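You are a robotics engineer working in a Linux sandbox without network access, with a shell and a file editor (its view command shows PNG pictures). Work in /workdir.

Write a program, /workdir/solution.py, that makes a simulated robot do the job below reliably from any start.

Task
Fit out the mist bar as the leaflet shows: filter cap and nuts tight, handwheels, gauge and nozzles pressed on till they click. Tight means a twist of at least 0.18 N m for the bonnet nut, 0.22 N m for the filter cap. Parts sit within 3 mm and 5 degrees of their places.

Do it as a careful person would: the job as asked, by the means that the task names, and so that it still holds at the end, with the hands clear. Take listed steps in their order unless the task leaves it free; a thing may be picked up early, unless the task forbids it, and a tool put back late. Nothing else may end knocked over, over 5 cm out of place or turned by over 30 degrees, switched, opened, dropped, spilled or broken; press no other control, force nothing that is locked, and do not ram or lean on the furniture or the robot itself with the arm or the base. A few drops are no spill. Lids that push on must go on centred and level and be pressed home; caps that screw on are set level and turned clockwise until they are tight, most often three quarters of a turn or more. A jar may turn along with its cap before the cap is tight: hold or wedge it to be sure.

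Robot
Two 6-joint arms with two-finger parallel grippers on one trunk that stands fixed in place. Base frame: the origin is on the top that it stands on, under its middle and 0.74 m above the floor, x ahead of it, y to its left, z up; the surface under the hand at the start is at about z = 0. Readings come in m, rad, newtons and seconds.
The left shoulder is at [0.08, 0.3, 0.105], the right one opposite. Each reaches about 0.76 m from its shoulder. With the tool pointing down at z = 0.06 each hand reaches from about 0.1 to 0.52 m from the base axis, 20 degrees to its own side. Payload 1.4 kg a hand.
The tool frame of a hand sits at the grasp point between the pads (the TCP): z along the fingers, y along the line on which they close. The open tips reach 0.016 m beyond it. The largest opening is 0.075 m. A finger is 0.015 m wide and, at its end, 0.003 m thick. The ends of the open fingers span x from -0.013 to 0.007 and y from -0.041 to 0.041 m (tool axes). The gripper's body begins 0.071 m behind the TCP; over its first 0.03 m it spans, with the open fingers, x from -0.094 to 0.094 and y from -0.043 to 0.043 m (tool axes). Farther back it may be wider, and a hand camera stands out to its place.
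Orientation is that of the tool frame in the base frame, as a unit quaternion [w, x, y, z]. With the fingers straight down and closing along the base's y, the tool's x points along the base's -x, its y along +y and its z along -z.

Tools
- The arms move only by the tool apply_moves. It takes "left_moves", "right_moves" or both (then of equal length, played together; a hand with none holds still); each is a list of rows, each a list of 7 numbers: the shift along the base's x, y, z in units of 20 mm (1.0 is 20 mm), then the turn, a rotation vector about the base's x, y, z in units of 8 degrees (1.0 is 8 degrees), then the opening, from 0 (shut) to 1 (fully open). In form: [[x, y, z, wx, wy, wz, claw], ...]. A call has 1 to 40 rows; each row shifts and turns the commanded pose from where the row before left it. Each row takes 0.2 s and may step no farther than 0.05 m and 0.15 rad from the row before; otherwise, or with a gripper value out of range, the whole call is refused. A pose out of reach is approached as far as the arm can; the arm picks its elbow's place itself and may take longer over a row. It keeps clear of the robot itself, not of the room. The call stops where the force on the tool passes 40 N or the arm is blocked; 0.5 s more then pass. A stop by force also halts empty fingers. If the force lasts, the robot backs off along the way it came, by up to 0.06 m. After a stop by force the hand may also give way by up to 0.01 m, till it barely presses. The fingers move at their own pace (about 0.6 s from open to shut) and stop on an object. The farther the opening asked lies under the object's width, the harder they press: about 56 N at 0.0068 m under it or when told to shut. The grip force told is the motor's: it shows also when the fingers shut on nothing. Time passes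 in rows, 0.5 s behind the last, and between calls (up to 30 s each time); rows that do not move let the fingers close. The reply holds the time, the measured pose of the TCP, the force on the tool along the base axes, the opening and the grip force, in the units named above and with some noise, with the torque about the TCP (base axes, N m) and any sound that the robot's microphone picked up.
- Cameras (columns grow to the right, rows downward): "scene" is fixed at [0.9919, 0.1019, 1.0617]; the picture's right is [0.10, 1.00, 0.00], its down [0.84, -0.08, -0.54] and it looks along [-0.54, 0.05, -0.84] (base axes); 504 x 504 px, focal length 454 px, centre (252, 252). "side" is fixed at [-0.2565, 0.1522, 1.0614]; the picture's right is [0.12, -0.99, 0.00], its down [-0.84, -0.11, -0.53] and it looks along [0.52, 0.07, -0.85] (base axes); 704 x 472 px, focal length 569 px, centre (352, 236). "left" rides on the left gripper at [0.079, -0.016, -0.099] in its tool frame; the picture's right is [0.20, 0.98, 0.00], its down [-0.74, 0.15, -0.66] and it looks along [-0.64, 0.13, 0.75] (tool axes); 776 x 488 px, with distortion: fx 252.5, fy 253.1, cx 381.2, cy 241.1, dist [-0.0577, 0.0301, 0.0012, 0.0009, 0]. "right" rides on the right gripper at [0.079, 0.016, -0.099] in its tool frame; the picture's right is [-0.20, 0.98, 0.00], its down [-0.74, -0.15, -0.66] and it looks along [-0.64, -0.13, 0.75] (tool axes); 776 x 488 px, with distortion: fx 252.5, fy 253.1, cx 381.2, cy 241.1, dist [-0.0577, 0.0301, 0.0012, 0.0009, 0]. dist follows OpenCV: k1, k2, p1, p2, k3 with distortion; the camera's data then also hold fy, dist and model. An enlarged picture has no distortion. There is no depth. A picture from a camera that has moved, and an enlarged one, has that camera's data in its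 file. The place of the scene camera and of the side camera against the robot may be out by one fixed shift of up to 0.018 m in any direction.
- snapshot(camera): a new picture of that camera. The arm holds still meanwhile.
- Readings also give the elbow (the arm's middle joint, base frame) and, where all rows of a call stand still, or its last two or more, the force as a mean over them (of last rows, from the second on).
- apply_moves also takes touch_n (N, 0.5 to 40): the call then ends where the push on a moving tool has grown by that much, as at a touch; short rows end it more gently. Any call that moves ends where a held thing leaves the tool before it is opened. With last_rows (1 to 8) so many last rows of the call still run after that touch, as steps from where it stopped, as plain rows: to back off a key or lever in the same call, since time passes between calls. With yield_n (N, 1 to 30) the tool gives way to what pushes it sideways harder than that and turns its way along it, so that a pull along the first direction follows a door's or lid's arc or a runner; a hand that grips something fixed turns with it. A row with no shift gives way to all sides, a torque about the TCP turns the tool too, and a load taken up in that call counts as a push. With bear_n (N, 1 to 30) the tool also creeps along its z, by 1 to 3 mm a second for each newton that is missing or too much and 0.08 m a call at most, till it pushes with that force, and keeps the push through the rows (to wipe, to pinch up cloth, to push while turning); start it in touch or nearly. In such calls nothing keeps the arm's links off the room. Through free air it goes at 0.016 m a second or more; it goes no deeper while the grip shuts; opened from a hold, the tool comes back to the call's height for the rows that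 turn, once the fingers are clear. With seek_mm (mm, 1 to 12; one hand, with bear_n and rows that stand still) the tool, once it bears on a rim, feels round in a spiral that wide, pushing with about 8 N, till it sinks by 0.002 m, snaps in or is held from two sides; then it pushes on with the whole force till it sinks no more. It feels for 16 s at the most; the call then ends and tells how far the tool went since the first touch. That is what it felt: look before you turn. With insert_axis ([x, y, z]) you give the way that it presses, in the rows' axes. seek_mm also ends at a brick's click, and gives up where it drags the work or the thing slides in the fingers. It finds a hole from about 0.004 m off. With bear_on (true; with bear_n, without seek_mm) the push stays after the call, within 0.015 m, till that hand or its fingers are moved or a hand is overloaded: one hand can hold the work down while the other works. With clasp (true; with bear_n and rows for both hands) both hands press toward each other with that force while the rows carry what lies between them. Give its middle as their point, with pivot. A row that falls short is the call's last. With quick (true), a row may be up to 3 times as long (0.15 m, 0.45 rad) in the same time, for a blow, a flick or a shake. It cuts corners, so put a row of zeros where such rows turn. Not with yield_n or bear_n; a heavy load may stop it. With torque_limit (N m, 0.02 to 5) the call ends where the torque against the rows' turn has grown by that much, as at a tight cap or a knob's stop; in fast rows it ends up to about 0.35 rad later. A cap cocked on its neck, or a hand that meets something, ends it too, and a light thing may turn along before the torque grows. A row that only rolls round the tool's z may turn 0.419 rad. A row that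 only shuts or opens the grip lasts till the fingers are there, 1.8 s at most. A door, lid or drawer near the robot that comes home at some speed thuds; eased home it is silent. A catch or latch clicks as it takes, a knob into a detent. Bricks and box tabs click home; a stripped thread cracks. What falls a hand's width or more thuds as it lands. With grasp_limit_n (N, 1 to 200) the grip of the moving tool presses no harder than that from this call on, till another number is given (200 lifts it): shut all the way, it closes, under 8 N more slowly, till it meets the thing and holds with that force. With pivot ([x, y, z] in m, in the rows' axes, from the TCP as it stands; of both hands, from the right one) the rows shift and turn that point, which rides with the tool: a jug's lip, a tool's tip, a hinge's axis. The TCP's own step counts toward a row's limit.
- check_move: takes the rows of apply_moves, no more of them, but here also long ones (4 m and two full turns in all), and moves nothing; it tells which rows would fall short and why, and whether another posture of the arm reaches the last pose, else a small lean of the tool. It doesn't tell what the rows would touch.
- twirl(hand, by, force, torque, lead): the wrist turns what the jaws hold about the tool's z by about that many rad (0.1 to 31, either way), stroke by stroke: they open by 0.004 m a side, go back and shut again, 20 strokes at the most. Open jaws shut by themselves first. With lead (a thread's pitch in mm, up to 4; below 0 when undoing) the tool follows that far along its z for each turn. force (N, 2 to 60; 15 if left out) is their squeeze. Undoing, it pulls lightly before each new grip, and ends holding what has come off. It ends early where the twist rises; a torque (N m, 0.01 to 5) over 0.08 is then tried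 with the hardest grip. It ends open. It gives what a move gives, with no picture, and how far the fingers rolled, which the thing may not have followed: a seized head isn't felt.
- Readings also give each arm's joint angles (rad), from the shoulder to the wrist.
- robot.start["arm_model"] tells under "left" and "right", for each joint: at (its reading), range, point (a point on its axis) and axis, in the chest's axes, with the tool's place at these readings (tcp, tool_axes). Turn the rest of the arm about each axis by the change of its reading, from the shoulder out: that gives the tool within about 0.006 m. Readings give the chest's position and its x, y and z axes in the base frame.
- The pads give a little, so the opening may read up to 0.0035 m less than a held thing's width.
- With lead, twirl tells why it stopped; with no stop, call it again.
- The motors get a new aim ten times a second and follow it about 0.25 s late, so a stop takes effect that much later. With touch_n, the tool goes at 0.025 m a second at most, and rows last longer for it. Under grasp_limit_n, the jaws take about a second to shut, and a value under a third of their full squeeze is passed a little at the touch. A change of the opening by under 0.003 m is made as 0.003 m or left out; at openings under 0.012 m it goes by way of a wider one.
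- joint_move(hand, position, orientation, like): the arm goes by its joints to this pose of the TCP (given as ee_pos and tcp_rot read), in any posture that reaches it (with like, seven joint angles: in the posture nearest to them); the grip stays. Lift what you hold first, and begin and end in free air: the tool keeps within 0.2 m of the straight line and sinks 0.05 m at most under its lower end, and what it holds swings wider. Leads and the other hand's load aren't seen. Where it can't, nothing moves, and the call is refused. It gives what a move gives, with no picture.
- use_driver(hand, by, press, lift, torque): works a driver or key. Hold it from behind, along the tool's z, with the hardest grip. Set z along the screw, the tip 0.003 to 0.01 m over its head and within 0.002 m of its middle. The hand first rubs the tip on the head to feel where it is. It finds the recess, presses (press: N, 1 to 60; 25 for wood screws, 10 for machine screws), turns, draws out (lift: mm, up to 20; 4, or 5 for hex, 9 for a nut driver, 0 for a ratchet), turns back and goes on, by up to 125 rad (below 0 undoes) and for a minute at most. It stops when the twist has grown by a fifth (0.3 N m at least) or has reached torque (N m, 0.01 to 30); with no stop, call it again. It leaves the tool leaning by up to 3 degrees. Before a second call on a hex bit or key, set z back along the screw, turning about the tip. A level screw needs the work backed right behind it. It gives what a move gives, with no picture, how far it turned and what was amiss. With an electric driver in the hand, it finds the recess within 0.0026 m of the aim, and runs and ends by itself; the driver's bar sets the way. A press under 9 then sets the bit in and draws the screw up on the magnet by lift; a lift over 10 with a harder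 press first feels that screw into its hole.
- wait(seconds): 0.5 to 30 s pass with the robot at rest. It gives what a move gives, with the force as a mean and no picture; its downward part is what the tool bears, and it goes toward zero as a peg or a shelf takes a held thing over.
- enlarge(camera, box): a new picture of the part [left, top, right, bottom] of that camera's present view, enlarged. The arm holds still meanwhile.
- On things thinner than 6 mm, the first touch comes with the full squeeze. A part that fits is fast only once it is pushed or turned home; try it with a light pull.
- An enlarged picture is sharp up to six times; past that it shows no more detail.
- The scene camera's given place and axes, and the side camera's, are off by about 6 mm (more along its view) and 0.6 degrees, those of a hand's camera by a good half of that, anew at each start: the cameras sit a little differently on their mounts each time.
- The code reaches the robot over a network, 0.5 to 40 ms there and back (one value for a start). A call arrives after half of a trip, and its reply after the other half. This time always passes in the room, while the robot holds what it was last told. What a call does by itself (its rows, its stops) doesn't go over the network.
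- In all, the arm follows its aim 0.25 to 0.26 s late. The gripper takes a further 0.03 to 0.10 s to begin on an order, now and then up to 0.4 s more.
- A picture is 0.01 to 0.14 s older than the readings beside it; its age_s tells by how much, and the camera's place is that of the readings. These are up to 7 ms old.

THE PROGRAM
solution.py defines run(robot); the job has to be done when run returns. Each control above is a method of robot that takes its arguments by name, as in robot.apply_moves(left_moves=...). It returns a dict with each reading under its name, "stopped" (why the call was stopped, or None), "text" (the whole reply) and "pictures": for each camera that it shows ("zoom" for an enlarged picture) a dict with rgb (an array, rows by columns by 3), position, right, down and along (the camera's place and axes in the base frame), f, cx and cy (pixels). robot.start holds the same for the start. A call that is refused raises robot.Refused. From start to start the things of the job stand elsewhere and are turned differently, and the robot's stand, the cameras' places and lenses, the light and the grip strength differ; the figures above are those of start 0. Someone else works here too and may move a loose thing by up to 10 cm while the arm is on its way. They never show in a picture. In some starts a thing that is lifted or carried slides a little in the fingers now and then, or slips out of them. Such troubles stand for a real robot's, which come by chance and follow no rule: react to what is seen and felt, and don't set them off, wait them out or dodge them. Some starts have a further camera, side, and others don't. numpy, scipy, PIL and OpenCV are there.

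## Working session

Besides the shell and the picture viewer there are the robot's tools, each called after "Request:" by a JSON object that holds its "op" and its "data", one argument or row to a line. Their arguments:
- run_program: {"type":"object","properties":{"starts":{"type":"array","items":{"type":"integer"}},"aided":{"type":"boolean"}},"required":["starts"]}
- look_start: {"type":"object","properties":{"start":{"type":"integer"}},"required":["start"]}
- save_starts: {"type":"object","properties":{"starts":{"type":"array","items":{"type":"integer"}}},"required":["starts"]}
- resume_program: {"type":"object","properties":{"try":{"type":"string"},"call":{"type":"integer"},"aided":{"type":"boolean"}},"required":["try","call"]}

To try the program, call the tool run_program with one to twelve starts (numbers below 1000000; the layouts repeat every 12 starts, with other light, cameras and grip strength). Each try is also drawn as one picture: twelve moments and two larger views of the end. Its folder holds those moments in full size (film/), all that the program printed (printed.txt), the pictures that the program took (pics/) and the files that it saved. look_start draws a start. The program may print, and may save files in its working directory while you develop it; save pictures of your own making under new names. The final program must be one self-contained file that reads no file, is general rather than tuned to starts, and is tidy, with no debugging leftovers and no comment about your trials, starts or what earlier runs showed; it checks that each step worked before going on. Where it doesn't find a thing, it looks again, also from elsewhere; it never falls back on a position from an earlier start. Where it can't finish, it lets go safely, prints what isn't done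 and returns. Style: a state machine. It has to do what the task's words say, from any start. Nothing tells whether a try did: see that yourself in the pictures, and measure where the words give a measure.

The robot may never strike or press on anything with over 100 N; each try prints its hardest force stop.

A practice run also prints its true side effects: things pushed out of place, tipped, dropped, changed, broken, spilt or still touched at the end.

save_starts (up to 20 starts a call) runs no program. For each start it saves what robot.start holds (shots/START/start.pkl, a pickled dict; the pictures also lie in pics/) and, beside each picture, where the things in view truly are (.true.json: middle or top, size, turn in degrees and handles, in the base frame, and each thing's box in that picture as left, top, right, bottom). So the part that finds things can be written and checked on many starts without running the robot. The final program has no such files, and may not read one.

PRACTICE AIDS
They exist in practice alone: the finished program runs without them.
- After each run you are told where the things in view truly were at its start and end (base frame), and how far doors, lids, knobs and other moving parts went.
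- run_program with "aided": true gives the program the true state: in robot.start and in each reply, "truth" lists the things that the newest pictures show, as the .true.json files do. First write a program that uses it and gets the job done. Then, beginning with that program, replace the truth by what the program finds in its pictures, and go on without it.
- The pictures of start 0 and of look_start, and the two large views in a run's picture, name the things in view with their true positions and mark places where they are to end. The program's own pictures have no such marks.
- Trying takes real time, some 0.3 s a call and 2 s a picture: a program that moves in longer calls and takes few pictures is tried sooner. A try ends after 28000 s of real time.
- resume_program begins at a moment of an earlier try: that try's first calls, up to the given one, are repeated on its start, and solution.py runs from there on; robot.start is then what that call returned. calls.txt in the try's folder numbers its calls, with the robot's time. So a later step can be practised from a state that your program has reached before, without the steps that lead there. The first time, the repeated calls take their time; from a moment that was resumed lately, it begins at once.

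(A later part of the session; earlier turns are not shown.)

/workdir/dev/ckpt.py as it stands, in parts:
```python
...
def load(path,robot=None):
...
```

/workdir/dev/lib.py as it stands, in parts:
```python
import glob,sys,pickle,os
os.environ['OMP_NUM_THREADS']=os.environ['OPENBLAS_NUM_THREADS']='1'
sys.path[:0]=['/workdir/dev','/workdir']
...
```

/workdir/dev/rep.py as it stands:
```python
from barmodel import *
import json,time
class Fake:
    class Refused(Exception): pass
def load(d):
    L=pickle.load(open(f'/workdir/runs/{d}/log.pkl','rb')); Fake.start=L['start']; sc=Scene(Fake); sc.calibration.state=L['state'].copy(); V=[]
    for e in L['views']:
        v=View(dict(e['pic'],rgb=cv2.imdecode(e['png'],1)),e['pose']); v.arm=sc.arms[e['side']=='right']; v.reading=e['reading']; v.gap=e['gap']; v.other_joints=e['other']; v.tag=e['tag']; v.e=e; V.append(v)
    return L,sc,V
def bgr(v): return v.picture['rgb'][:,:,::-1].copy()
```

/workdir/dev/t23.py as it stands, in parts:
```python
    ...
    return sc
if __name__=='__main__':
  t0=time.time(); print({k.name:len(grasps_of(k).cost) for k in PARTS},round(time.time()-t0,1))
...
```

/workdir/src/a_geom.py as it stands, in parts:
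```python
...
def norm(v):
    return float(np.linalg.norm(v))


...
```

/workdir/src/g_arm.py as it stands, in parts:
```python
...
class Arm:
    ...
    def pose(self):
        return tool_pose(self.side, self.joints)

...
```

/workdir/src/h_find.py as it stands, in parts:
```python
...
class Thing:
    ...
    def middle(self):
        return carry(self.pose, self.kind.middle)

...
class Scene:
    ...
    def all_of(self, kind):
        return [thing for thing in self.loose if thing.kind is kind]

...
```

Request:
{"op": "run_program", "data": {
  "starts": [12,13,14,15,16,17,18,19,20,21,22,23],
  "aided": true
}}

```text
start 12: the program ran to its end; ended at 166 s after 60 calls; force stops 0; side effects: none; picture: runs/033_start12/film.png
truly, at the start (base frame, m): valve cartridge middle [0.51, 0.036, 0.029], turned -9.0 degrees; valve cartridge middle [0.351, -0.147, 0.029], turned -65.0 degrees; valve cartridge middle [0.368, -0.069, 0.029], turned 32.0 degrees; filter screen middle [0.367, 0.513, 0.031], turned -134.0 degrees; sealing ring middle [0.75, 0.312, 0.031], turned -146.0 degrees; bonnet nut middle [0.292, 0.164, 0.008], turned -31.0 degrees; red handwheel middle [0.285, 0.283, 0.008], turned 165.0 degrees; blue mist nozzle middle [0.189, 0.042, 0.009], turned 128.0 degrees; bonnet nut middle [0.221, 0.127, 0.008], turned 142.0 degrees; red handwheel middle [0.522, 0.398, 0.008], turned 20.0 degrees; orange mist nozzle middle [0.415, -0.02, 0.009], turned -139.0 degrees; bonnet nut middle [0.155, -0.032, 0.008], turned -79.0 degrees; red handwheel middle [0.428, 0.277, 0.008], turned 141.0 degrees; orange mist nozzle middle [0.22, -0.012, 0.009], turned -20.0 degrees; bonnet nut middle [0.136, 0.209, 0.008], turned 161.0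 degrees; red handwheel middle [0.468, 0.481, 0.008], turned 35.0 degrees
truly, at the end (base frame, m): valve cartridge middle [0.51, 0.036, 0.029], turned -9.0 degrees; valve cartridge middle [0.351, -0.147, 0.029], turned -65.0 degrees; valve cartridge middle [0.368, -0.069, 0.029], turned 32.0 degrees; filter screen middle [0.367, 0.513, 0.031], turned -134.0 degrees; sealing ring middle [0.75, 0.312, 0.031], turned -146.0 degrees; bonnet nut middle [0.292, 0.164, 0.008], turned -31.0 degrees; red handwheel middle [0.285, 0.283, 0.008], turned 165.0 degrees; blue mist nozzle middle [0.189, 0.042, 0.009], turned 128.0 degrees; bonnet nut middle [0.221, 0.127, 0.008], turned 142.0 degrees; red handwheel middle [0.522, 0.398, 0.008], turned 20.0 degrees; orange mist nozzle middle [0.415, -0.02, 0.009], turned -139.0 degrees; bonnet nut middle [0.155, -0.032, 0.008], turned -79.0 degrees; red handwheel middle [0.428, 0.277, 0.008], turned 141.0 degrees; orange mist nozzle middle [0.22, -0.012, 0.009], turned -20.0 degrees; bonnet nut middle [0.136, 0.209, 0.008], turned 161.0 degrees; red handwheel middle [0.468, 0.481, 0.008], turned 35.0 degrees

start 13: the program ran to its end; ended at 145 s after 57 calls; force stops 0; side effects: none; picture: runs/033_start13/film.png
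truly, at the start (base frame, m): valve cartridge middle [0.2, -0.006, 0.029], turned -45.0 degrees; valve cartridge middle [0.048, 0.174, 0.029], turned 9.0 degrees; valve cartridge middle [0.561, -0.036, 0.029], turned 59.0 degrees; valve cartridge middle [0.462, 0.116, 0.029], turned 135.0 degrees; filter screen middle [0.453, 0.348, 0.031], turned -111.0 degrees; sealing ring middle [0.364, 0.656, 0.031], turned -108.0 degrees; bonnet nut middle [0.107, 0.502, 0.008], turned -53.0 degrees; red handwheel middle [0.152, 0.436, 0.008], turned -156.0 degrees; blue mist nozzle middle [0.432, 0.266, 0.009], turned 8.0 degrees; bonnet nut middle [0.154, 0.345, 0.008], turned 50.0 degrees; red handwheel middle [0.433, 0.192, 0.008], turned 68.0 degrees; orange mist nozzle middle [0.349, -0.174, 0.009], turned -1.0 degrees; bonnet nut middle [0.19, 0.06, 0.008], turned -3.0 degrees; red handwheel middle [0.143, 0.269, 0.008], turned 159.0 degrees; orange mist nozzle middle [0.485, -0.005, 0.009], turned -147.0 degrees; bonnet nut middle [0.219, 0.204, 0.008], turned -130.0 degrees
truly, at the end (base frame, m): valve cartridge middle [0.2, -0.006, 0.029], turned -45.0 degrees; valve cartridge middle [0.048, 0.174, 0.029], turned 9.0 degrees; valve cartridge middle [0.561, -0.036, 0.029], turned 59.0 degrees; valve cartridge middle [0.462, 0.116, 0.029], turned 135.0 degrees; filter screen middle [0.453, 0.348, 0.031], turned -111.0 degrees; sealing ring middle [0.364, 0.656, 0.031], turned -108.0 degrees; bonnet nut middle [0.107, 0.502, 0.008], turned -53.0 degrees; red handwheel middle [0.152, 0.436, 0.008], turned -156.0 degrees; blue mist nozzle middle [0.432, 0.266, 0.009], turned 8.0 degrees; bonnet nut middle [0.154, 0.345, 0.008], turned 50.0 degrees; red handwheel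 middle [0.433, 0.192, 0.008], turned 68.0 degrees; orange mist nozzle middle [0.349, -0.174, 0.009], turned -1.0 degrees; bonnet nut middle [0.19, 0.06, 0.008], turned -3.0 degrees; red handwheel middle [0.143, 0.269, 0.008], turned 159.0 degrees; orange mist nozzle middle [0.485, -0.005, 0.009], turned -147.0 degrees; bonnet nut middle [0.219, 0.204, 0.008], turned -130.0 degrees

start 14: the program ran to its end; ended at 149 s after 58 calls; force stops 0; side effects: none; picture: runs/033_start14/film.png
truly, at the start (base frame, m): valve cartridge middle [0.284, 0.063, 0.029], turned -126.0 degrees; valve cartridge middle [0.319, 0.256, 0.029], turned 96.0 degrees; valve cartridge middle [0.162, 0.28, 0.029], turned -30.0 degrees; valve cartridge middle [0.335, -0.136, 0.029], turned 169.0 degrees; filter screen middle [0.408, 0.315, 0.031], turned 56.0 degrees; sealing ring middle [0.799, 0.322, 0.031], turned -110.0 degrees; bonnet nut middle [0.478, 0.099, 0.008], turned 24.0 degrees; red handwheel middle [0.223, 0.31, 0.008], turned -119.0 degrees; blue mist nozzle middle [0.208, 0.2, 0.009], turned -161.0 degrees; bonnet nut middle [0.339, 0.377, 0.008], turned 104.0 degrees; red handwheel middle [0.526, 0.422, 0.008], turned 2.0 degrees; orange mist nozzle middle [0.138, 0.074, 0.009], turned -78.0 degrees; bonnet nut middle [0.133, 0.228, 0.008], turned -44.0 degrees; red handwheel middle [0.441, 0.507, 0.008], turned -172.0 degrees; orange mist nozzle middle [0.236, 0.094, 0.009], turned 88.0 degrees; bonnet nut middle [0.316, -0.247, 0.008], turned 138.0 degrees
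truly, at the end (base frame, m): valve cartridge middle [0.284, 0.063, 0.029], turned -126.0 degrees; valve cartridge middle [0.319, 0.256, 0.029], turned 96.0 degrees; valve cartridge middle [0.335, -0.136, 0.029], turned 169.0 degrees; filter screen middle [0.408, 0.315, 0.031], turned 56.0 degrees; sealing ring middle [0.799, 0.322, 0.031], turned -110.0 degrees; bonnet nut middle [0.478, 0.099, 0.008], turned 24.0 degrees; red handwheel middle [0.223, 0.31, 0.008], turned -119.0 degrees; blue mist nozzle middle [0.208, 0.2, 0.009], turned -161.0 degrees; bonnet nut middle [0.339, 0.377, 0.008], turned 104.0 degrees; red handwheel middle [0.526, 0.422, 0.008], turned 2.0 degrees; orange mist nozzle middle [0.138, 0.074, 0.009], turned -78.0 degrees; bonnet nut middle [0.133, 0.228, 0.008], turned -44.0 degrees; red handwheel middle [0.441, 0.507, 0.008], turned -172.0 degrees; orange mist nozzle middle [0.236, 0.094, 0.009], turned 88.0 degrees; bonnet nut middle [0.316, -0.247, 0.008], turned 138.0 degrees; red handwheel middle [0.629, 0.497, 0.008], turned 57.0 degrees

start 15: the program ran to its end; ended at 149 s after 54 calls; force stops 0; side effects: none; picture: runs/033_start15/film.png
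truly, at the start (base frame, m): valve cartridge middle [0.494, -0.529, 0.029], turned 173.0 degrees; valve cartridge middle [0.34, -0.651, 0.029], turned 0.0 degrees; valve cartridge middle [0.314, -0.561, 0.029], turned -149.0 degrees; valve cartridge middle [0.25, -0.559, 0.029], turned -121.0 degrees; filter screen middle [0.571, -0.01, 0.031], turned 50.0 degrees; sealing ring middle [0.433, -0.03, 0.031], turned -88.0 degrees; bonnet nut middle [0.348, -0.049, 0.008], turned -43.0 degrees; red handwheel middle [0.11, -0.456, 0.008], turned 112.0 degrees; blue mist nozzle middle [0.278, -0.413, 0.014], turned -180.0 degrees; bonnet nut middle [0.122, -0.169, 0.008], turned -6.0 degrees; red handwheel middle [0.148, -0.039, 0.008], turned -177.0 degrees; orange mist nozzle middle [0.467, -0.401, 0.009], turned 25.0 degrees; bonnet nut middle [0.274, -0.634, 0.008], turned 93.0 degrees; red handwheel middle [0.242, -0.271, 0.008], turned 74.0 degrees; orange mist nozzle middle [0.133, -0.583, 0.009], turned -20.0 degrees; bonnet nut middle [0.566, -0.681, 0.008], turned -5.0 degrees
truly, at the end (base frame, m): valve cartridge middle [0.494, -0.529, 0.029], turned 173.0 degrees; valve cartridge middle [0.34, -0.651, 0.029], turned 0.0 degrees; valve cartridge middle [0.314, -0.561, 0.029], turned -149.0 degrees; valve cartridge middle [0.25, -0.559, 0.029], turned -121.0 degrees; filter screen middle [0.571, -0.01, 0.031], turned 50.0 degrees; sealing ring middle [0.433, -0.03, 0.031], turned -88.0 degrees; bonnet nut middle [0.348, -0.049, 0.008], turned -43.0 degrees; red handwheel middle [0.11, -0.456, 0.008], turned 112.0 degrees; blue mist nozzle middle [0.278, -0.413, 0.014], turned -180.0 degrees; bonnet nut middle [0.122, -0.169, 0.008], turned -6.0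 degrees; red handwheel middle [0.148, -0.039, 0.008], turned -177.0 degrees; orange mist nozzle middle [0.467, -0.401, 0.009], turned 25.0 degrees; bonnet nut middle [0.274, -0.634, 0.008], turned 93.0 degrees; red handwheel middle [0.242, -0.271, 0.008], turned 74.0 degrees; orange mist nozzle middle [0.133, -0.583, 0.009], turned -20.0 degrees; bonnet nut middle [0.566, -0.681, 0.008], turned -5.0 degrees

start 16: the program ran to its end; ended at 144 s after 55 calls; force stops 0; side effects: none; picture: runs/033_start16/film.png
truly, at the start (base frame, m): valve cartridge middle [0.202, -0.336, 0.029], turned 117.0 degrees; valve cartridge middle [0.501, -0.397, 0.029], turned -178.0 degrees; valve cartridge middle [0.535, -0.657, 0.029], turned 101.0 degrees; valve cartridge middle [0.301, -0.402, 0.029], turned 169.0 degrees; filter screen middle [0.413, 0.181, 0.031], turned 62.0 degrees; sealing ring middle [0.489, 0.089, 0.031], turned -86.0 degrees; bonnet nut middle [0.143, -0.137, 0.008], turned 55.0 degrees; red handwheel middle [0.393, 0.063, 0.008], turned -86.0 degrees; blue mist nozzle middle [0.506, -0.546, 0.009], turned -3.0 degrees; bonnet nut middle [0.494, -0.301, 0.008], turned 102.0 degrees; red handwheel middle [0.252, -0.146, 0.008], turned -125.0 degrees; orange mist nozzle middle [0.546, -0.707, 0.009], turned 1.0 degrees; bonnet nut middle [0.126, -0.425, 0.008], turned -139.0 degrees; red handwheel middle [0.135, 0.032, 0.008], turned 37.0 degrees; orange mist nozzle middle [0.546, -0.538, 0.009], turned 85.0 degrees; bonnet nut middle [0.266, -0.531, 0.008], turned -1.0 degrees
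truly, at the end (base frame, m): valve cartridge middle [0.202, -0.336, 0.029], turned 117.0 degrees; valve cartridge middle [0.501, -0.397, 0.029], turned -178.0 degrees; valve cartridge middle [0.535, -0.657, 0.029], turned 101.0 degrees; valve cartridge middle [0.301, -0.402, 0.029], turned 169.0 degrees; filter screen middle [0.413, 0.181, 0.031], turned 62.0 degrees; sealing ring middle [0.489, 0.089, 0.031], turned -86.0 degrees; bonnet nut middle [0.143, -0.137, 0.008], turned 55.0 degrees; red handwheel middle [0.393, 0.063, 0.008], turned -86.0 degrees; blue mist nozzle middle [0.506, -0.546, 0.009], turned -3.0 degrees; bonnet nut middle [0.494, -0.301, 0.008], turned 102.0 degrees; red handwheel middle [0.252, -0.146, 0.008], turned -125.0 degrees; orange mist nozzle middle [0.546, -0.707, 0.009], turned 1.0 degrees; bonnet nut middle [0.126, -0.425, 0.008], turned -139.0 degrees; red handwheel middle [0.135, 0.032, 0.008], turned 37.0 degrees; orange mist nozzle middle [0.546, -0.538, 0.009], turned 85.0 degrees; bonnet nut middle [0.266, -0.531, 0.008], turned -1.0 degrees

start 17: the program ran to its end; ended at 146 s after 56 calls; force stops 0; side effects: none; picture: runs/033_start17/film.png
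truly, at the start (base frame, m): valve cartridge middle [0.827, -0.26, 0.029], turned -66.0 degrees; valve cartridge middle [0.784, -0.233, 0.029], turned -40.0 degrees; valve cartridge middle [0.622, -0.259, 0.029], turned 180.0 degrees; valve cartridge middle [0.58, -0.438, 0.029], turned -50.0 degrees; filter screen middle [0.364, 0.257, 0.031], turned 72.0 degrees; sealing ring middle [0.175, 0.059, 0.031], turned -45.0 degrees; bonnet nut middle [0.31, -0.515, 0.008], turned 113.0 degrees; red handwheel middle [0.204, -0.199, 0.008], turned 28.0 degrees; blue mist nozzle middle [0.397, -0.565, 0.009], turned -48.0 degrees; bonnet nut middle [0.364, -0.368, 0.008], turned 94.0 degrees; red handwheel middle [0.341, -0.277, 0.008], turned -55.0 degrees; orange mist nozzle middle [0.75, -0.285, 0.009], turned -4.0 degrees; bonnet nut middle [0.405, -0.311, 0.008], turned 47.0 degrees; red handwheel middle [0.261, -0.239, 0.008], turned -106.0 degrees; orange mist nozzle middle [0.652, -0.519, 0.009], turned 55.0 degrees; bonnet nut middle [0.42, -0.471, 0.008], turned 13.0 degrees
truly, at the end (base frame, m): valve cartridge middle [0.827, -0.26, 0.029], turned -66.0 degrees; valve cartridge middle [0.784, -0.233, 0.029], turned -40.0 degrees; valve cartridge middle [0.622, -0.259, 0.029], turned 180.0 degrees; valve cartridge middle [0.58, -0.438, 0.029], turned -50.0 degrees; filter screen middle [0.364, 0.257, 0.031], turned 72.0 degrees; sealing ring middle [0.175, 0.059, 0.031], turned -45.0 degrees; bonnet nut middle [0.31, -0.515, 0.008], turned 113.0 degrees; red handwheel middle [0.204, -0.199, 0.008], turned 28.0 degrees; blue mist nozzle middle [0.397, -0.565, 0.009], turned -48.0 degrees; bonnet nut middle [0.364, -0.368, 0.008], turned 94.0 degrees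; red handwheel middle [0.341, -0.277, 0.008], turned -55.0 degrees; orange mist nozzle middle [0.75, -0.285, 0.009], turned -4.0 degrees; bonnet nut middle [0.405, -0.311, 0.008], turned 47.0 degrees; red handwheel middle [0.261, -0.239, 0.008], turned -106.0 degrees; orange mist nozzle middle [0.652, -0.519, 0.009], turned 55.0 degrees; bonnet nut middle [0.42, -0.471, 0.008], turned 13.0 degrees

start 18: the program ran to its end; ended at 133 s after 55 calls; force stops 0; side effects: none; picture: runs/033_start18/film.png
truly, at the start (base frame, m): valve cartridge middle [0.599, -0.626, 0.029], turned -43.0 degrees; valve cartridge middle [0.284, -0.382, 0.029], turned -150.0 degrees; valve cartridge middle [0.33, -0.638, 0.029], turned 156.0 degrees; valve cartridge middle [0.484, -0.582, 0.029], turned -95.0 degrees; filter screen middle [0.513, -0.147, 0.031], turned -178.0 degrees; sealing ring middle [0.459, 0.061, 0.031], turned -103.0 degrees; bonnet nut middle [0.256, -0.275, 0.008], turned 88.0 degrees; red handwheel middle [0.143, -0.08, 0.008], turned -80.0 degrees; blue mist nozzle middle [0.139, -0.43, 0.009], turned -106.0 degrees; bonnet nut middle [0.204, -0.087, 0.008], turned -101.0 degrees; red handwheel middle [0.261, -0.189, 0.008], turned 118.0 degrees; orange mist nozzle middle [0.577, -0.509, 0.009], turned 42.0 degrees; bonnet nut middle [0.257, -0.462, 0.008], turned 171.0 degrees; red handwheel middle [0.184, -0.204, 0.008], turned -121.0 degrees; orange mist nozzle middle [0.463, -0.364, 0.009], turned -81.0 degrees; bonnet nut middle [0.214, -0.549, 0.008], turned -21.0 degrees
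truly, at the end (base frame, m): valve cartridge middle [0.599, -0.626, 0.029], turned -43.0 degrees; valve cartridge middle [0.284, -0.382, 0.029], turned -150.0 degrees; valve cartridge middle [0.33, -0.638, 0.029], turned 156.0 degrees; valve cartridge middle [0.484, -0.582, 0.029], turned -95.0 degrees; filter screen middle [0.513, -0.147, 0.031], turned -178.0 degrees; sealing ring middle [0.459, 0.061, 0.031], turned -103.0 degrees; bonnet nut middle [0.256, -0.275, 0.008], turned 88.0 degrees; red handwheel middle [0.143, -0.08, 0.008], turned -80.0 degrees; blue mist nozzle middle [0.139, -0.43, 0.009], turned -106.0 degrees; bonnet nut middle [0.204, -0.087, 0.008], turned -101.0 degrees; red handwheel middle [0.261, -0.189, 0.008], turned 118.0 degrees; orange mist nozzle middle [0.577, -0.509, 0.009], turned 42.0 degrees; bonnet nut middle [0.257, -0.462, 0.008], turned 171.0 degrees; red handwheel middle [0.184, -0.204, 0.008], turned -121.0 degrees; orange mist nozzle middle [0.463, -0.364, 0.009], turned -81.0 degrees; bonnet nut middle [0.214, -0.549, 0.008], turned -21.0 degrees

start 19: the program ran to its end; ended at 151 s after 57 calls; force stops 0; side effects: none; picture: runs/033_start19/film.png
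truly, at the start (base frame, m): valve cartridge middle [0.101, -0.128, 0.029], turned -15.0 degrees; valve cartridge middle [0.154, 0.329, 0.029], turned 69.0 degrees; valve cartridge middle [0.193, -0.214, 0.029], turned -123.0 degrees; valve cartridge middle [0.071, 0.05, 0.029], turned 124.0 degrees; filter screen middle [0.618, 0.424, 0.031], turned -125.0 degrees; sealing ring middle [0.759, 0.355, 0.031], turned -121.0 degrees; bonnet nut middle [0.29, 0.309, 0.008], turned -180.0 degrees; red handwheel middle [0.377, 0.292, 0.008], turned -45.0 degrees; blue mist nozzle middle [0.262, 0.088, 0.009], turned -128.0 degrees; bonnet nut middle [0.367, 0.387, 0.008], turned 121.0 degrees; red handwheel middle [0.485, 0.459, 0.008], turned -150.0 degrees; orange mist nozzle middle [0.386, -0.136, 0.009], turned 38.0 degrees; bonnet nut middle [0.163, 0.17, 0.008], turned 61.0 degrees; red handwheel middle [0.418, 0.344, 0.008], turned -175.0 degrees; orange mist nozzle middle [0.327, -0.131, 0.009], turned -177.0 degrees; bonnet nut middle [0.165, 0.253, 0.008], turned 30.0 degrees
truly, at the end (base frame, m): valve cartridge middle [0.101, -0.128, 0.029], turned -15.0 degrees; valve cartridge middle [0.154, 0.329, 0.029], turned 69.0 degrees; valve cartridge middle [0.193, -0.214, 0.029], turned -123.0 degrees; valve cartridge middle [0.071, 0.05, 0.029], turned 124.0 degrees; filter screen middle [0.618, 0.424, 0.031], turned -125.0 degrees; sealing ring middle [0.759, 0.355, 0.031], turned -121.0 degrees; bonnet nut middle [0.29, 0.309, 0.008], turned -180.0 degrees; red handwheel middle [0.377, 0.292, 0.008], turned -45.0 degrees; blue mist nozzle middle [0.262, 0.088, 0.009], turned -128.0 degrees; bonnet nut middle [0.367, 0.387, 0.008], turned 121.0 degrees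; red handwheel middle [0.485, 0.459, 0.008], turned -150.0 degrees; orange mist nozzle middle [0.386, -0.136, 0.009], turned 38.0 degrees; bonnet nut middle [0.163, 0.17, 0.008], turned 61.0 degrees; red handwheel middle [0.418, 0.344, 0.008], turned -175.0 degrees; orange mist nozzle middle [0.327, -0.131, 0.009], turned -177.0 degrees; bonnet nut middle [0.165, 0.253, 0.008], turned 30.0 degrees

start 20: the program ran to its end; ended at 158 s after 54 calls; force stops 0; side effects: none; picture: runs/033_start20/film.png
truly, at the start (base frame, m): valve cartridge middle [0.222, -0.463, 0.029], turned 147.0 degrees; valve cartridge middle [0.096, -0.535, 0.029], turned 169.0 degrees; valve cartridge middle [0.26, -0.598, 0.029], turned -17.0 degrees; valve cartridge middle [0.444, -0.808, 0.029], turned 102.0 degrees; filter screen middle [0.472, -0.162, 0.031], turned 75.0 degrees; sealing ring middle [0.424, -0.023, 0.031], turned -98.0 degrees; bonnet nut middle [0.273, -0.335, 0.008], turned -163.0 degrees; red handwheel middle [0.15, 0.012, 0.008], turned 20.0 degrees; blue mist nozzle middle [0.478, -0.469, 0.009], turned -60.0 degrees; bonnet nut middle [0.177, -0.358, 0.008], turned -7.0 degrees; red handwheel middle [0.487, -0.244, 0.008], turned 141.0 degrees; orange mist nozzle middle [0.495, -0.737, 0.009], turned -95.0 degrees; bonnet nut middle [0.568, -0.614, 0.008], turned -163.0 degrees; red handwheel middle [0.298, 0.086, 0.008], turned 86.0 degrees; orange mist nozzle middle [0.584, -0.718, 0.009], turned 173.0 degrees; bonnet nut middle [0.167, -0.58, 0.008], turned 122.0 degrees
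truly, at the end (base frame, m): valve cartridge middle [0.222, -0.463, 0.029], turned 147.0 degrees; valve cartridge middle [0.096, -0.535, 0.029], turned 169.0 degrees; valve cartridge middle [0.26, -0.598, 0.029], turned -17.0 degrees; valve cartridge middle [0.444, -0.808, 0.029], turned 102.0 degrees; filter screen middle [0.472, -0.162, 0.031], turned 75.0 degrees; sealing ring middle [0.424, -0.023, 0.031], turned -98.0 degrees; bonnet nut middle [0.273, -0.335, 0.008], turned -163.0 degrees; red handwheel middle [0.15, 0.012, 0.008], turned 20.0 degrees; blue mist nozzle middle [0.478, -0.469, 0.009], turned -60.0 degrees; bonnet nut middle [0.177, -0.358, 0.008], turned -7.0 degrees; red handwheel middle [0.487, -0.244, 0.008], turned 141.0 degrees; orange mist nozzle middle [0.495, -0.737, 0.009], turned -95.0 degrees; bonnet nut middle [0.568, -0.614, 0.008], turned -163.0 degrees; red handwheel middle [0.298, 0.086, 0.008], turned 86.0 degrees; orange mist nozzle middle [0.584, -0.718, 0.009], turned 173.0 degrees; bonnet nut middle [0.167, -0.58, 0.008], turned 122.0 degrees

start 21: the program ran to its end; ended at 160 s after 58 calls; force stops 0; side effects: none; picture: runs/033_start21/film.png
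truly, at the start (base frame, m): valve cartridge middle [0.384, -0.153, 0.029], turned -43.0 degrees; valve cartridge middle [0.394, 0.234, 0.029], turned 125.0 degrees; valve cartridge middle [0.082, 0.158, 0.029], turned -159.0 degrees; valve cartridge middle [0.365, -0.301, 0.029], turned 148.0 degrees; filter screen middle [0.558, 0.094, 0.031], turned 51.0 degrees; sealing ring middle [0.798, 0.234, 0.031], turned -120.0 degrees; bonnet nut middle [0.518, 0.035, 0.008], turned -80.0 degrees; red handwheel middle [0.476, 0.441, 0.008], turned -150.0 degrees; blue mist nozzle middle [0.408, -0.029, 0.009], turned -63.0 degrees; bonnet nut middle [0.417, 0.299, 0.008], turned 157.0 degrees; red handwheel middle [0.348, 0.345, 0.008], turned 79.0 degrees; orange mist nozzle middle [0.148, 0.053, 0.009], turned 142.0 degrees; bonnet nut middle [0.212, 0.102, 0.008], turned -9.0 degrees; red handwheel middle [0.324, 0.17, 0.008], turned -31.0 degrees; orange mist nozzle middle [0.231, 0.018, 0.04], turned 116.0 degrees; bonnet nut middle [0.314, 0.277, 0.008], turned 45.0 degrees
truly, at the end (base frame, m): valve cartridge middle [0.384, -0.153, 0.029], turned -43.0 degrees; valve cartridge middle [0.394, 0.234, 0.029], turned 125.0 degrees; valve cartridge middle [0.082, 0.158, 0.029], turned -159.0 degrees; valve cartridge middle [0.365, -0.301, 0.029], turned 148.0 degrees; filter screen middle [0.558, 0.094, 0.031], turned 51.0 degrees; sealing ring middle [0.798, 0.234, 0.031], turned -120.0 degrees; bonnet nut middle [0.518, 0.035, 0.008], turned -80.0 degrees; red handwheel middle [0.476, 0.441, 0.008], turned -150.0 degrees; blue mist nozzle middle [0.408, -0.029, 0.009], turned -63.0 degrees; bonnet nut middle [0.417, 0.299, 0.008], turned 157.0 degrees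; red handwheel middle [0.348, 0.345, 0.008], turned 79.0 degrees; orange mist nozzle middle [0.148, 0.053, 0.009], turned 142.0 degrees; bonnet nut middle [0.212, 0.102, 0.008], turned -9.0 degrees; red handwheel middle [0.324, 0.17, 0.008], turned -31.0 degrees; orange mist nozzle middle [0.231, 0.018, 0.04], turned 116.0 degrees; bonnet nut middle [0.314, 0.277, 0.008], turned 45.0 degrees

start 22: the program ran to its end; ended at 148 s after 56 calls; force stops 0; side effects: none; picture: runs/033_start22/film.png
truly, at the start (base frame, m): valve cartridge middle [0.7, -0.412, 0.029], turned 56.0 degrees; valve cartridge middle [0.752, -0.185, 0.029], turned -97.0 degrees; valve cartridge middle [0.652, -0.185, 0.029], turned 162.0 degrees; valve cartridge middle [0.526, -0.428, 0.029], turned 13.0 degrees; filter screen middle [0.226, -0.071, 0.031], turned 14.0 degrees; sealing ring middle [0.288, 0.163, 0.031], turned -32.0 degrees; bonnet nut middle [0.377, -0.192, 0.008], turned 129.0 degrees; red handwheel middle [0.222, -0.195, 0.008], turned -174.0 degrees; blue mist nozzle middle [0.575, -0.105, 0.009], turned -24.0 degrees; bonnet nut middle [0.441, -0.462, 0.008], turned 90.0 degrees; red handwheel middle [0.394, -0.349, 0.008], turned 123.0 degrees; orange mist nozzle middle [0.573, -0.479, 0.009], turned 163.0 degrees; bonnet nut middle [0.455, -0.314, 0.008], turned -30.0 degrees; red handwheel middle [0.151, -0.025, 0.008], turned -7.0 degrees; orange mist nozzle middle [0.578, -0.319, 0.009], turned -126.0 degrees; bonnet nut middle [0.285, -0.288, 0.008], turned -156.0 degrees
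truly, at the end (base frame, m): valve cartridge middle [0.7, -0.412, 0.029], turned 56.0 degrees; valve cartridge middle [0.752, -0.185, 0.029], turned -97.0 degrees; valve cartridge middle [0.652, -0.185, 0.029], turned 162.0 degrees; valve cartridge middle [0.526, -0.428, 0.029], turned 13.0 degrees; filter screen middle [0.226, -0.071, 0.031], turned 14.0 degrees; sealing ring middle [0.288, 0.163, 0.031], turned -32.0 degrees; bonnet nut middle [0.377, -0.192, 0.008], turned 129.0 degrees; red handwheel middle [0.222, -0.195, 0.008], turned -174.0 degrees; blue mist nozzle middle [0.575, -0.105, 0.009], turned -24.0 degrees; bonnet nut middle [0.441, -0.462, 0.008], turned 90.0 degrees; red handwheel middle [0.394, -0.349, 0.008], turned 123.0 degrees; orange mist nozzle middle [0.573, -0.479, 0.009], turned 163.0 degrees; bonnet nut middle [0.455, -0.314, 0.008], turned -30.0 degrees; red handwheel middle [0.151, -0.025, 0.008], turned -7.0 degrees; orange mist nozzle middle [0.578, -0.319, 0.009], turned -126.0 degrees; bonnet nut middle [0.285, -0.288, 0.008], turned -156.0 degrees

start 23: the program ran to its end; ended at 152 s after 57 calls; force stops 0; side effects: none; picture: runs/033_start23/film.png
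truly, at the start (base frame, m): valve cartridge middle [0.347, -0.313, 0.029], turned 34.0 degrees; valve cartridge middle [0.522, -0.421, 0.029], turned 149.0 degrees; valve cartridge middle [0.802, -0.44, 0.029], turned -35.0 degrees; valve cartridge middle [0.682, -0.376, 0.029], turned 36.0 degrees; filter screen middle [0.234, 0.168, 0.031], turned -73.0 degrees; sealing ring middle [0.186, 0.042, 0.031], turned -46.0 degrees; bonnet nut middle [0.294, -0.46, 0.008], turned 163.0 degrees; red handwheel middle [0.182, -0.299, 0.008], turned -64.0 degrees; blue mist nozzle middle [0.543, -0.333, 0.009], turned -66.0 degrees; bonnet nut middle [0.314, -0.543, 0.008], turned 20.0 degrees; red handwheel middle [0.207, -0.211, 0.008], turned 20.0 degrees; orange mist nozzle middle [0.66, -0.264, 0.009], turned -159.0 degrees; bonnet nut middle [0.297, -0.354, 0.008], turned -164.0 degrees; red handwheel middle [-0.068, -0.072, 0.008], turned -148.0 degrees; orange mist nozzle middle [0.442, -0.403, 0.009], turned -78.0 degrees; bonnet nut middle [0.463, -0.161, 0.008], turned 66.0 degrees
truly, at the end (base frame, m): valve cartridge middle [0.347, -0.313, 0.029], turned 34.0 degrees; valve cartridge middle [0.522, -0.421, 0.029], turned 149.0 degrees; valve cartridge middle [0.802, -0.44, 0.029], turned -35.0 degrees; valve cartridge middle [0.682, -0.376, 0.029], turned 36.0 degrees; filter screen middle [0.234, 0.168, 0.031], turned -73.0 degrees; sealing ring middle [0.186, 0.042, 0.031], turned -46.0 degrees; bonnet nut middle [0.294, -0.46, 0.008], turned 163.0 degrees; red handwheel middle [0.182, -0.299, 0.008], turned -64.0 degrees; blue mist nozzle middle [0.543, -0.333, 0.009], turned -66.0 degrees; bonnet nut middle [0.314, -0.543, 0.008], turned 20.0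 degrees; red handwheel middle [0.207, -0.211, 0.008], turned 20.0 degrees; orange mist nozzle middle [0.66, -0.264, 0.009], turned -159.0 degrees; bonnet nut middle [0.297, -0.354, 0.008], turned -164.0 degrees; red handwheel middle [-0.068, -0.072, 0.008], turned -148.0 degrees; orange mist nozzle middle [0.442, -0.403, 0.009], turned -78.0 degrees; bonnet nut middle [0.463, -0.161, 0.008], turned 66.0 degrees
```

```bash
cd /workdir
cat > dev/sv.py <<'E'
import os; os.environ['OMP_NUM_THREADS']=os.environ['OPENBLAS_NUM_THREADS']='1'
from rep import *
import ckpt
def truth(d):
    L=pickle.load(open(f'/workdir/runs/{d}/log.pkl','rb')); T={}
    for r in [L['start']]+[e['r'] for e in L['log']]:
        t=r.get('truth') or []; t=t.get('things',[]) if isinstance(t,dict) else t
        for x in t:
            if 'centre' in x and not any(k[0]==x['name'] and norm(np.subtract(k[1],x['centre']))<.012 for k in T): T[(x['name'],tuple(x['centre']))]=x
    return list(T.values())
def job_of(s,run='033'):
    job,_,n=ckpt.load(sorted(glob.glob(f'/workdir/runs/{run}_start{s}/c*_choose.pkl'))[0],Fake); return job
def match(t,x): return t.kind.name.split()[-1] in x['name'] and (t.kind not in(BLUE,ORANGE) or t.kind.name.split()[0] in x['name']) and norm(t.middle-x['centre'])<.02
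def judge(sc,T):
    errs=[norm(t.middle-x['centre']) for t in sc.loose for x in T if match(t,x)]
    miss=[x['name'].split()[-1]+str(np.round(x['centre'],2)) for x in T if not any(match(t,x) for t in sc.loose)]
    extra=[t for t in sc.loose if not any(match(t,x) for x in T) and (len(sc.all_of(t.kind))>t.kind.count or sum(t.kind.name.split()[-1] in x['name'] and (t.kind not in(BLUE,ORANGE) or t.kind.name.split()[0] in x['name']) for x in T)>=t.kind.count)]
    odd=[t for t in sc.loose if t not in extra and t.kind in PARTS and (t.pose[2,2]<.7 and t.kind not in(BLUE,ORANGE) or t.middle[2]>{RING:.036}.get(t.kind,t.kind.middle[2]+.004 if not t.lying else .014))]
    f=lambda t:f"{t.kind.name.split()[-1]}{np.round(t.middle,3)}{'L' if t.lying else 'U' if t.pose[2,2]>0 else 'D'}s{t.sightings}"
    short=[k.name.split()[-1] for k in FIXTURES+PARTS if len(sc.all_of(k))<k.count]
    return f"nT {len(T)} err {np.round(np.percentile(errs,[50,100])*1e3)} short {short} miss {miss} extra {[f(t) for t in extra]} odd {[f(t) for t in odd]}".replace("'","").replace('  ',' '),extra+odd
if __name__=='__main__':
    for s in range(12,24): print(s,judge(job_of(s).scene,truth(f'033_start{s}'))[0])
    print({x['name'] for s in range(12,24) for x in truth(f'033_start{s}')})
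E
cd dev && python3 sv.py
```

```text
12 nT 17 err [ 3. 18.] short [screen] miss [screen[0.37 0.51 0.03]] extra [nut[ 0.409 -0.024 0.037]Ls0] odd [handwheel[0.517 0.409 0.022]Us1]
13 nT 16 err [ 5. 14.] short [screen] miss [screen[0.45 0.35 0.03]] extra [nut[ 0.148 -0.396 0.018]Ls0, nut[ 0.393 -0.387 0.018]Ls0, ring[0.394 0.669 0.003]Us0, nut[0.618 1.02 0.018]Ls0] odd [nut[0.226 0.212 0.018]Ls7]
14 nT 16 err [ 9. 13.] short [] miss [] extra [nut[ 0.107 -0.446 0.008]Ds0] odd [nut[ 0.307 -0.248 0.008]Ds3]
15 nT 16 err [14. 17.] short [rack, nozzle] miss [nozzle[ 0.13 -0.58 0.01]] extra [nut[0.46 0.376 0.018]Ls0, nut[ 0.12 -0.584 0.018]Ls0, ring[ 0.433 -0.016 0.003]Ds0] odd []
16 nT 16 err [ 8. 16.] short [] miss [] extra [nut[ 0.293 -0.282 0.018]Ls7, nut[ 0.43 -0.501 0.008]Ds3, nut[ 0.388 -0.5  0.008]Ds2, nut[0.163 0.374 0.018]Ls0] odd [nut[ 0.118 -0.434 0.018]Ls3]
17 nT 16 err [ 7. 14.] short [] miss [] extra [ring[0.19 0.073 0.003]Ds1, ring[0.172 0.058 0.003]Ds0, ring[0.21 0.028 0.003]Us0] odd []
18 nT 16 err [ 6. 19.] short [handwheel] miss [handwheel[ 0.26 -0.19 0.01], handwheel[ 0.18 -0.2  0.01]] extra [nut[ 0.448 -0.368 0.021]Ls8, screen[ 0.336 -0.455 0.017]Ls1, cartridge[ 0.388 -0.167 0.024]Ls0, nut[0.164 0.377 0.018]Ls0, nut[0.153 0.333 0.018]Ls0] odd [ring[0.47 0.059 0.031]Ds0]
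19 nT 16 err [ 4. 11.] short [] miss [] extra [] odd [ring[0.755 0.356 0.031]Ds1, nut[0.365 0.391 0.018]Ls0]
20 nT 16 err [ 7. 12.] short [rack] miss [] extra [handwheel[ 0.632 -0.001 0.007]Us4, ring[0.438 0.015 0.003]Us0, nut[ 0.404 -1.052 0.018]Ls2, nut[ 0.462 -0.732 0.018]Ls0, handwheel[0.302 0.069 0.022]Us0] odd [nozzle[ 0.471 -0.467 0.015]Ls9]
21 nT 16 err [ 8. 18.] short [rack, nozzle, ring] miss [ring[0.8 0.23 0.03], nut[0.42 0.3 0.01], nozzle[0.23 0.02 0.04]] extra [nut[0.405 0.286 0.018]Ls0] odd [nozzle[ 0.399 -0.019 0.021]Ls9]
22 nT 16 err [ 5. 10.] short [] miss [] extra [] odd [nut[ 0.374 -0.197 0.008]Ds0, nut[ 0.284 -0.288 0.018]Ls1]
23 nT 16 err [13. 20.] short [] miss [cartridge[ 0.52 -0.42 0.03], cartridge[ 0.8 -0.44 0.03], cartridge[ 0.68 -0.38 0.03]] extra [cartridge[ 0.501 -0.429 0.046]Us8, cartridge[ 0.782 -0.456 0.028]Us7, cartridge[ 0.665 -0.391 0.029]Us2, ring[0.179 0.032 0.003]Ds0, cartridge[ 0.487 -0.406 0.046]Us1] odd []
{'red handwheel', 'blue mist nozzle', 'sealing ring', 'orange mist nozzle', 'bonnet nut', 'valve cartridge', 'filter screen'}
```

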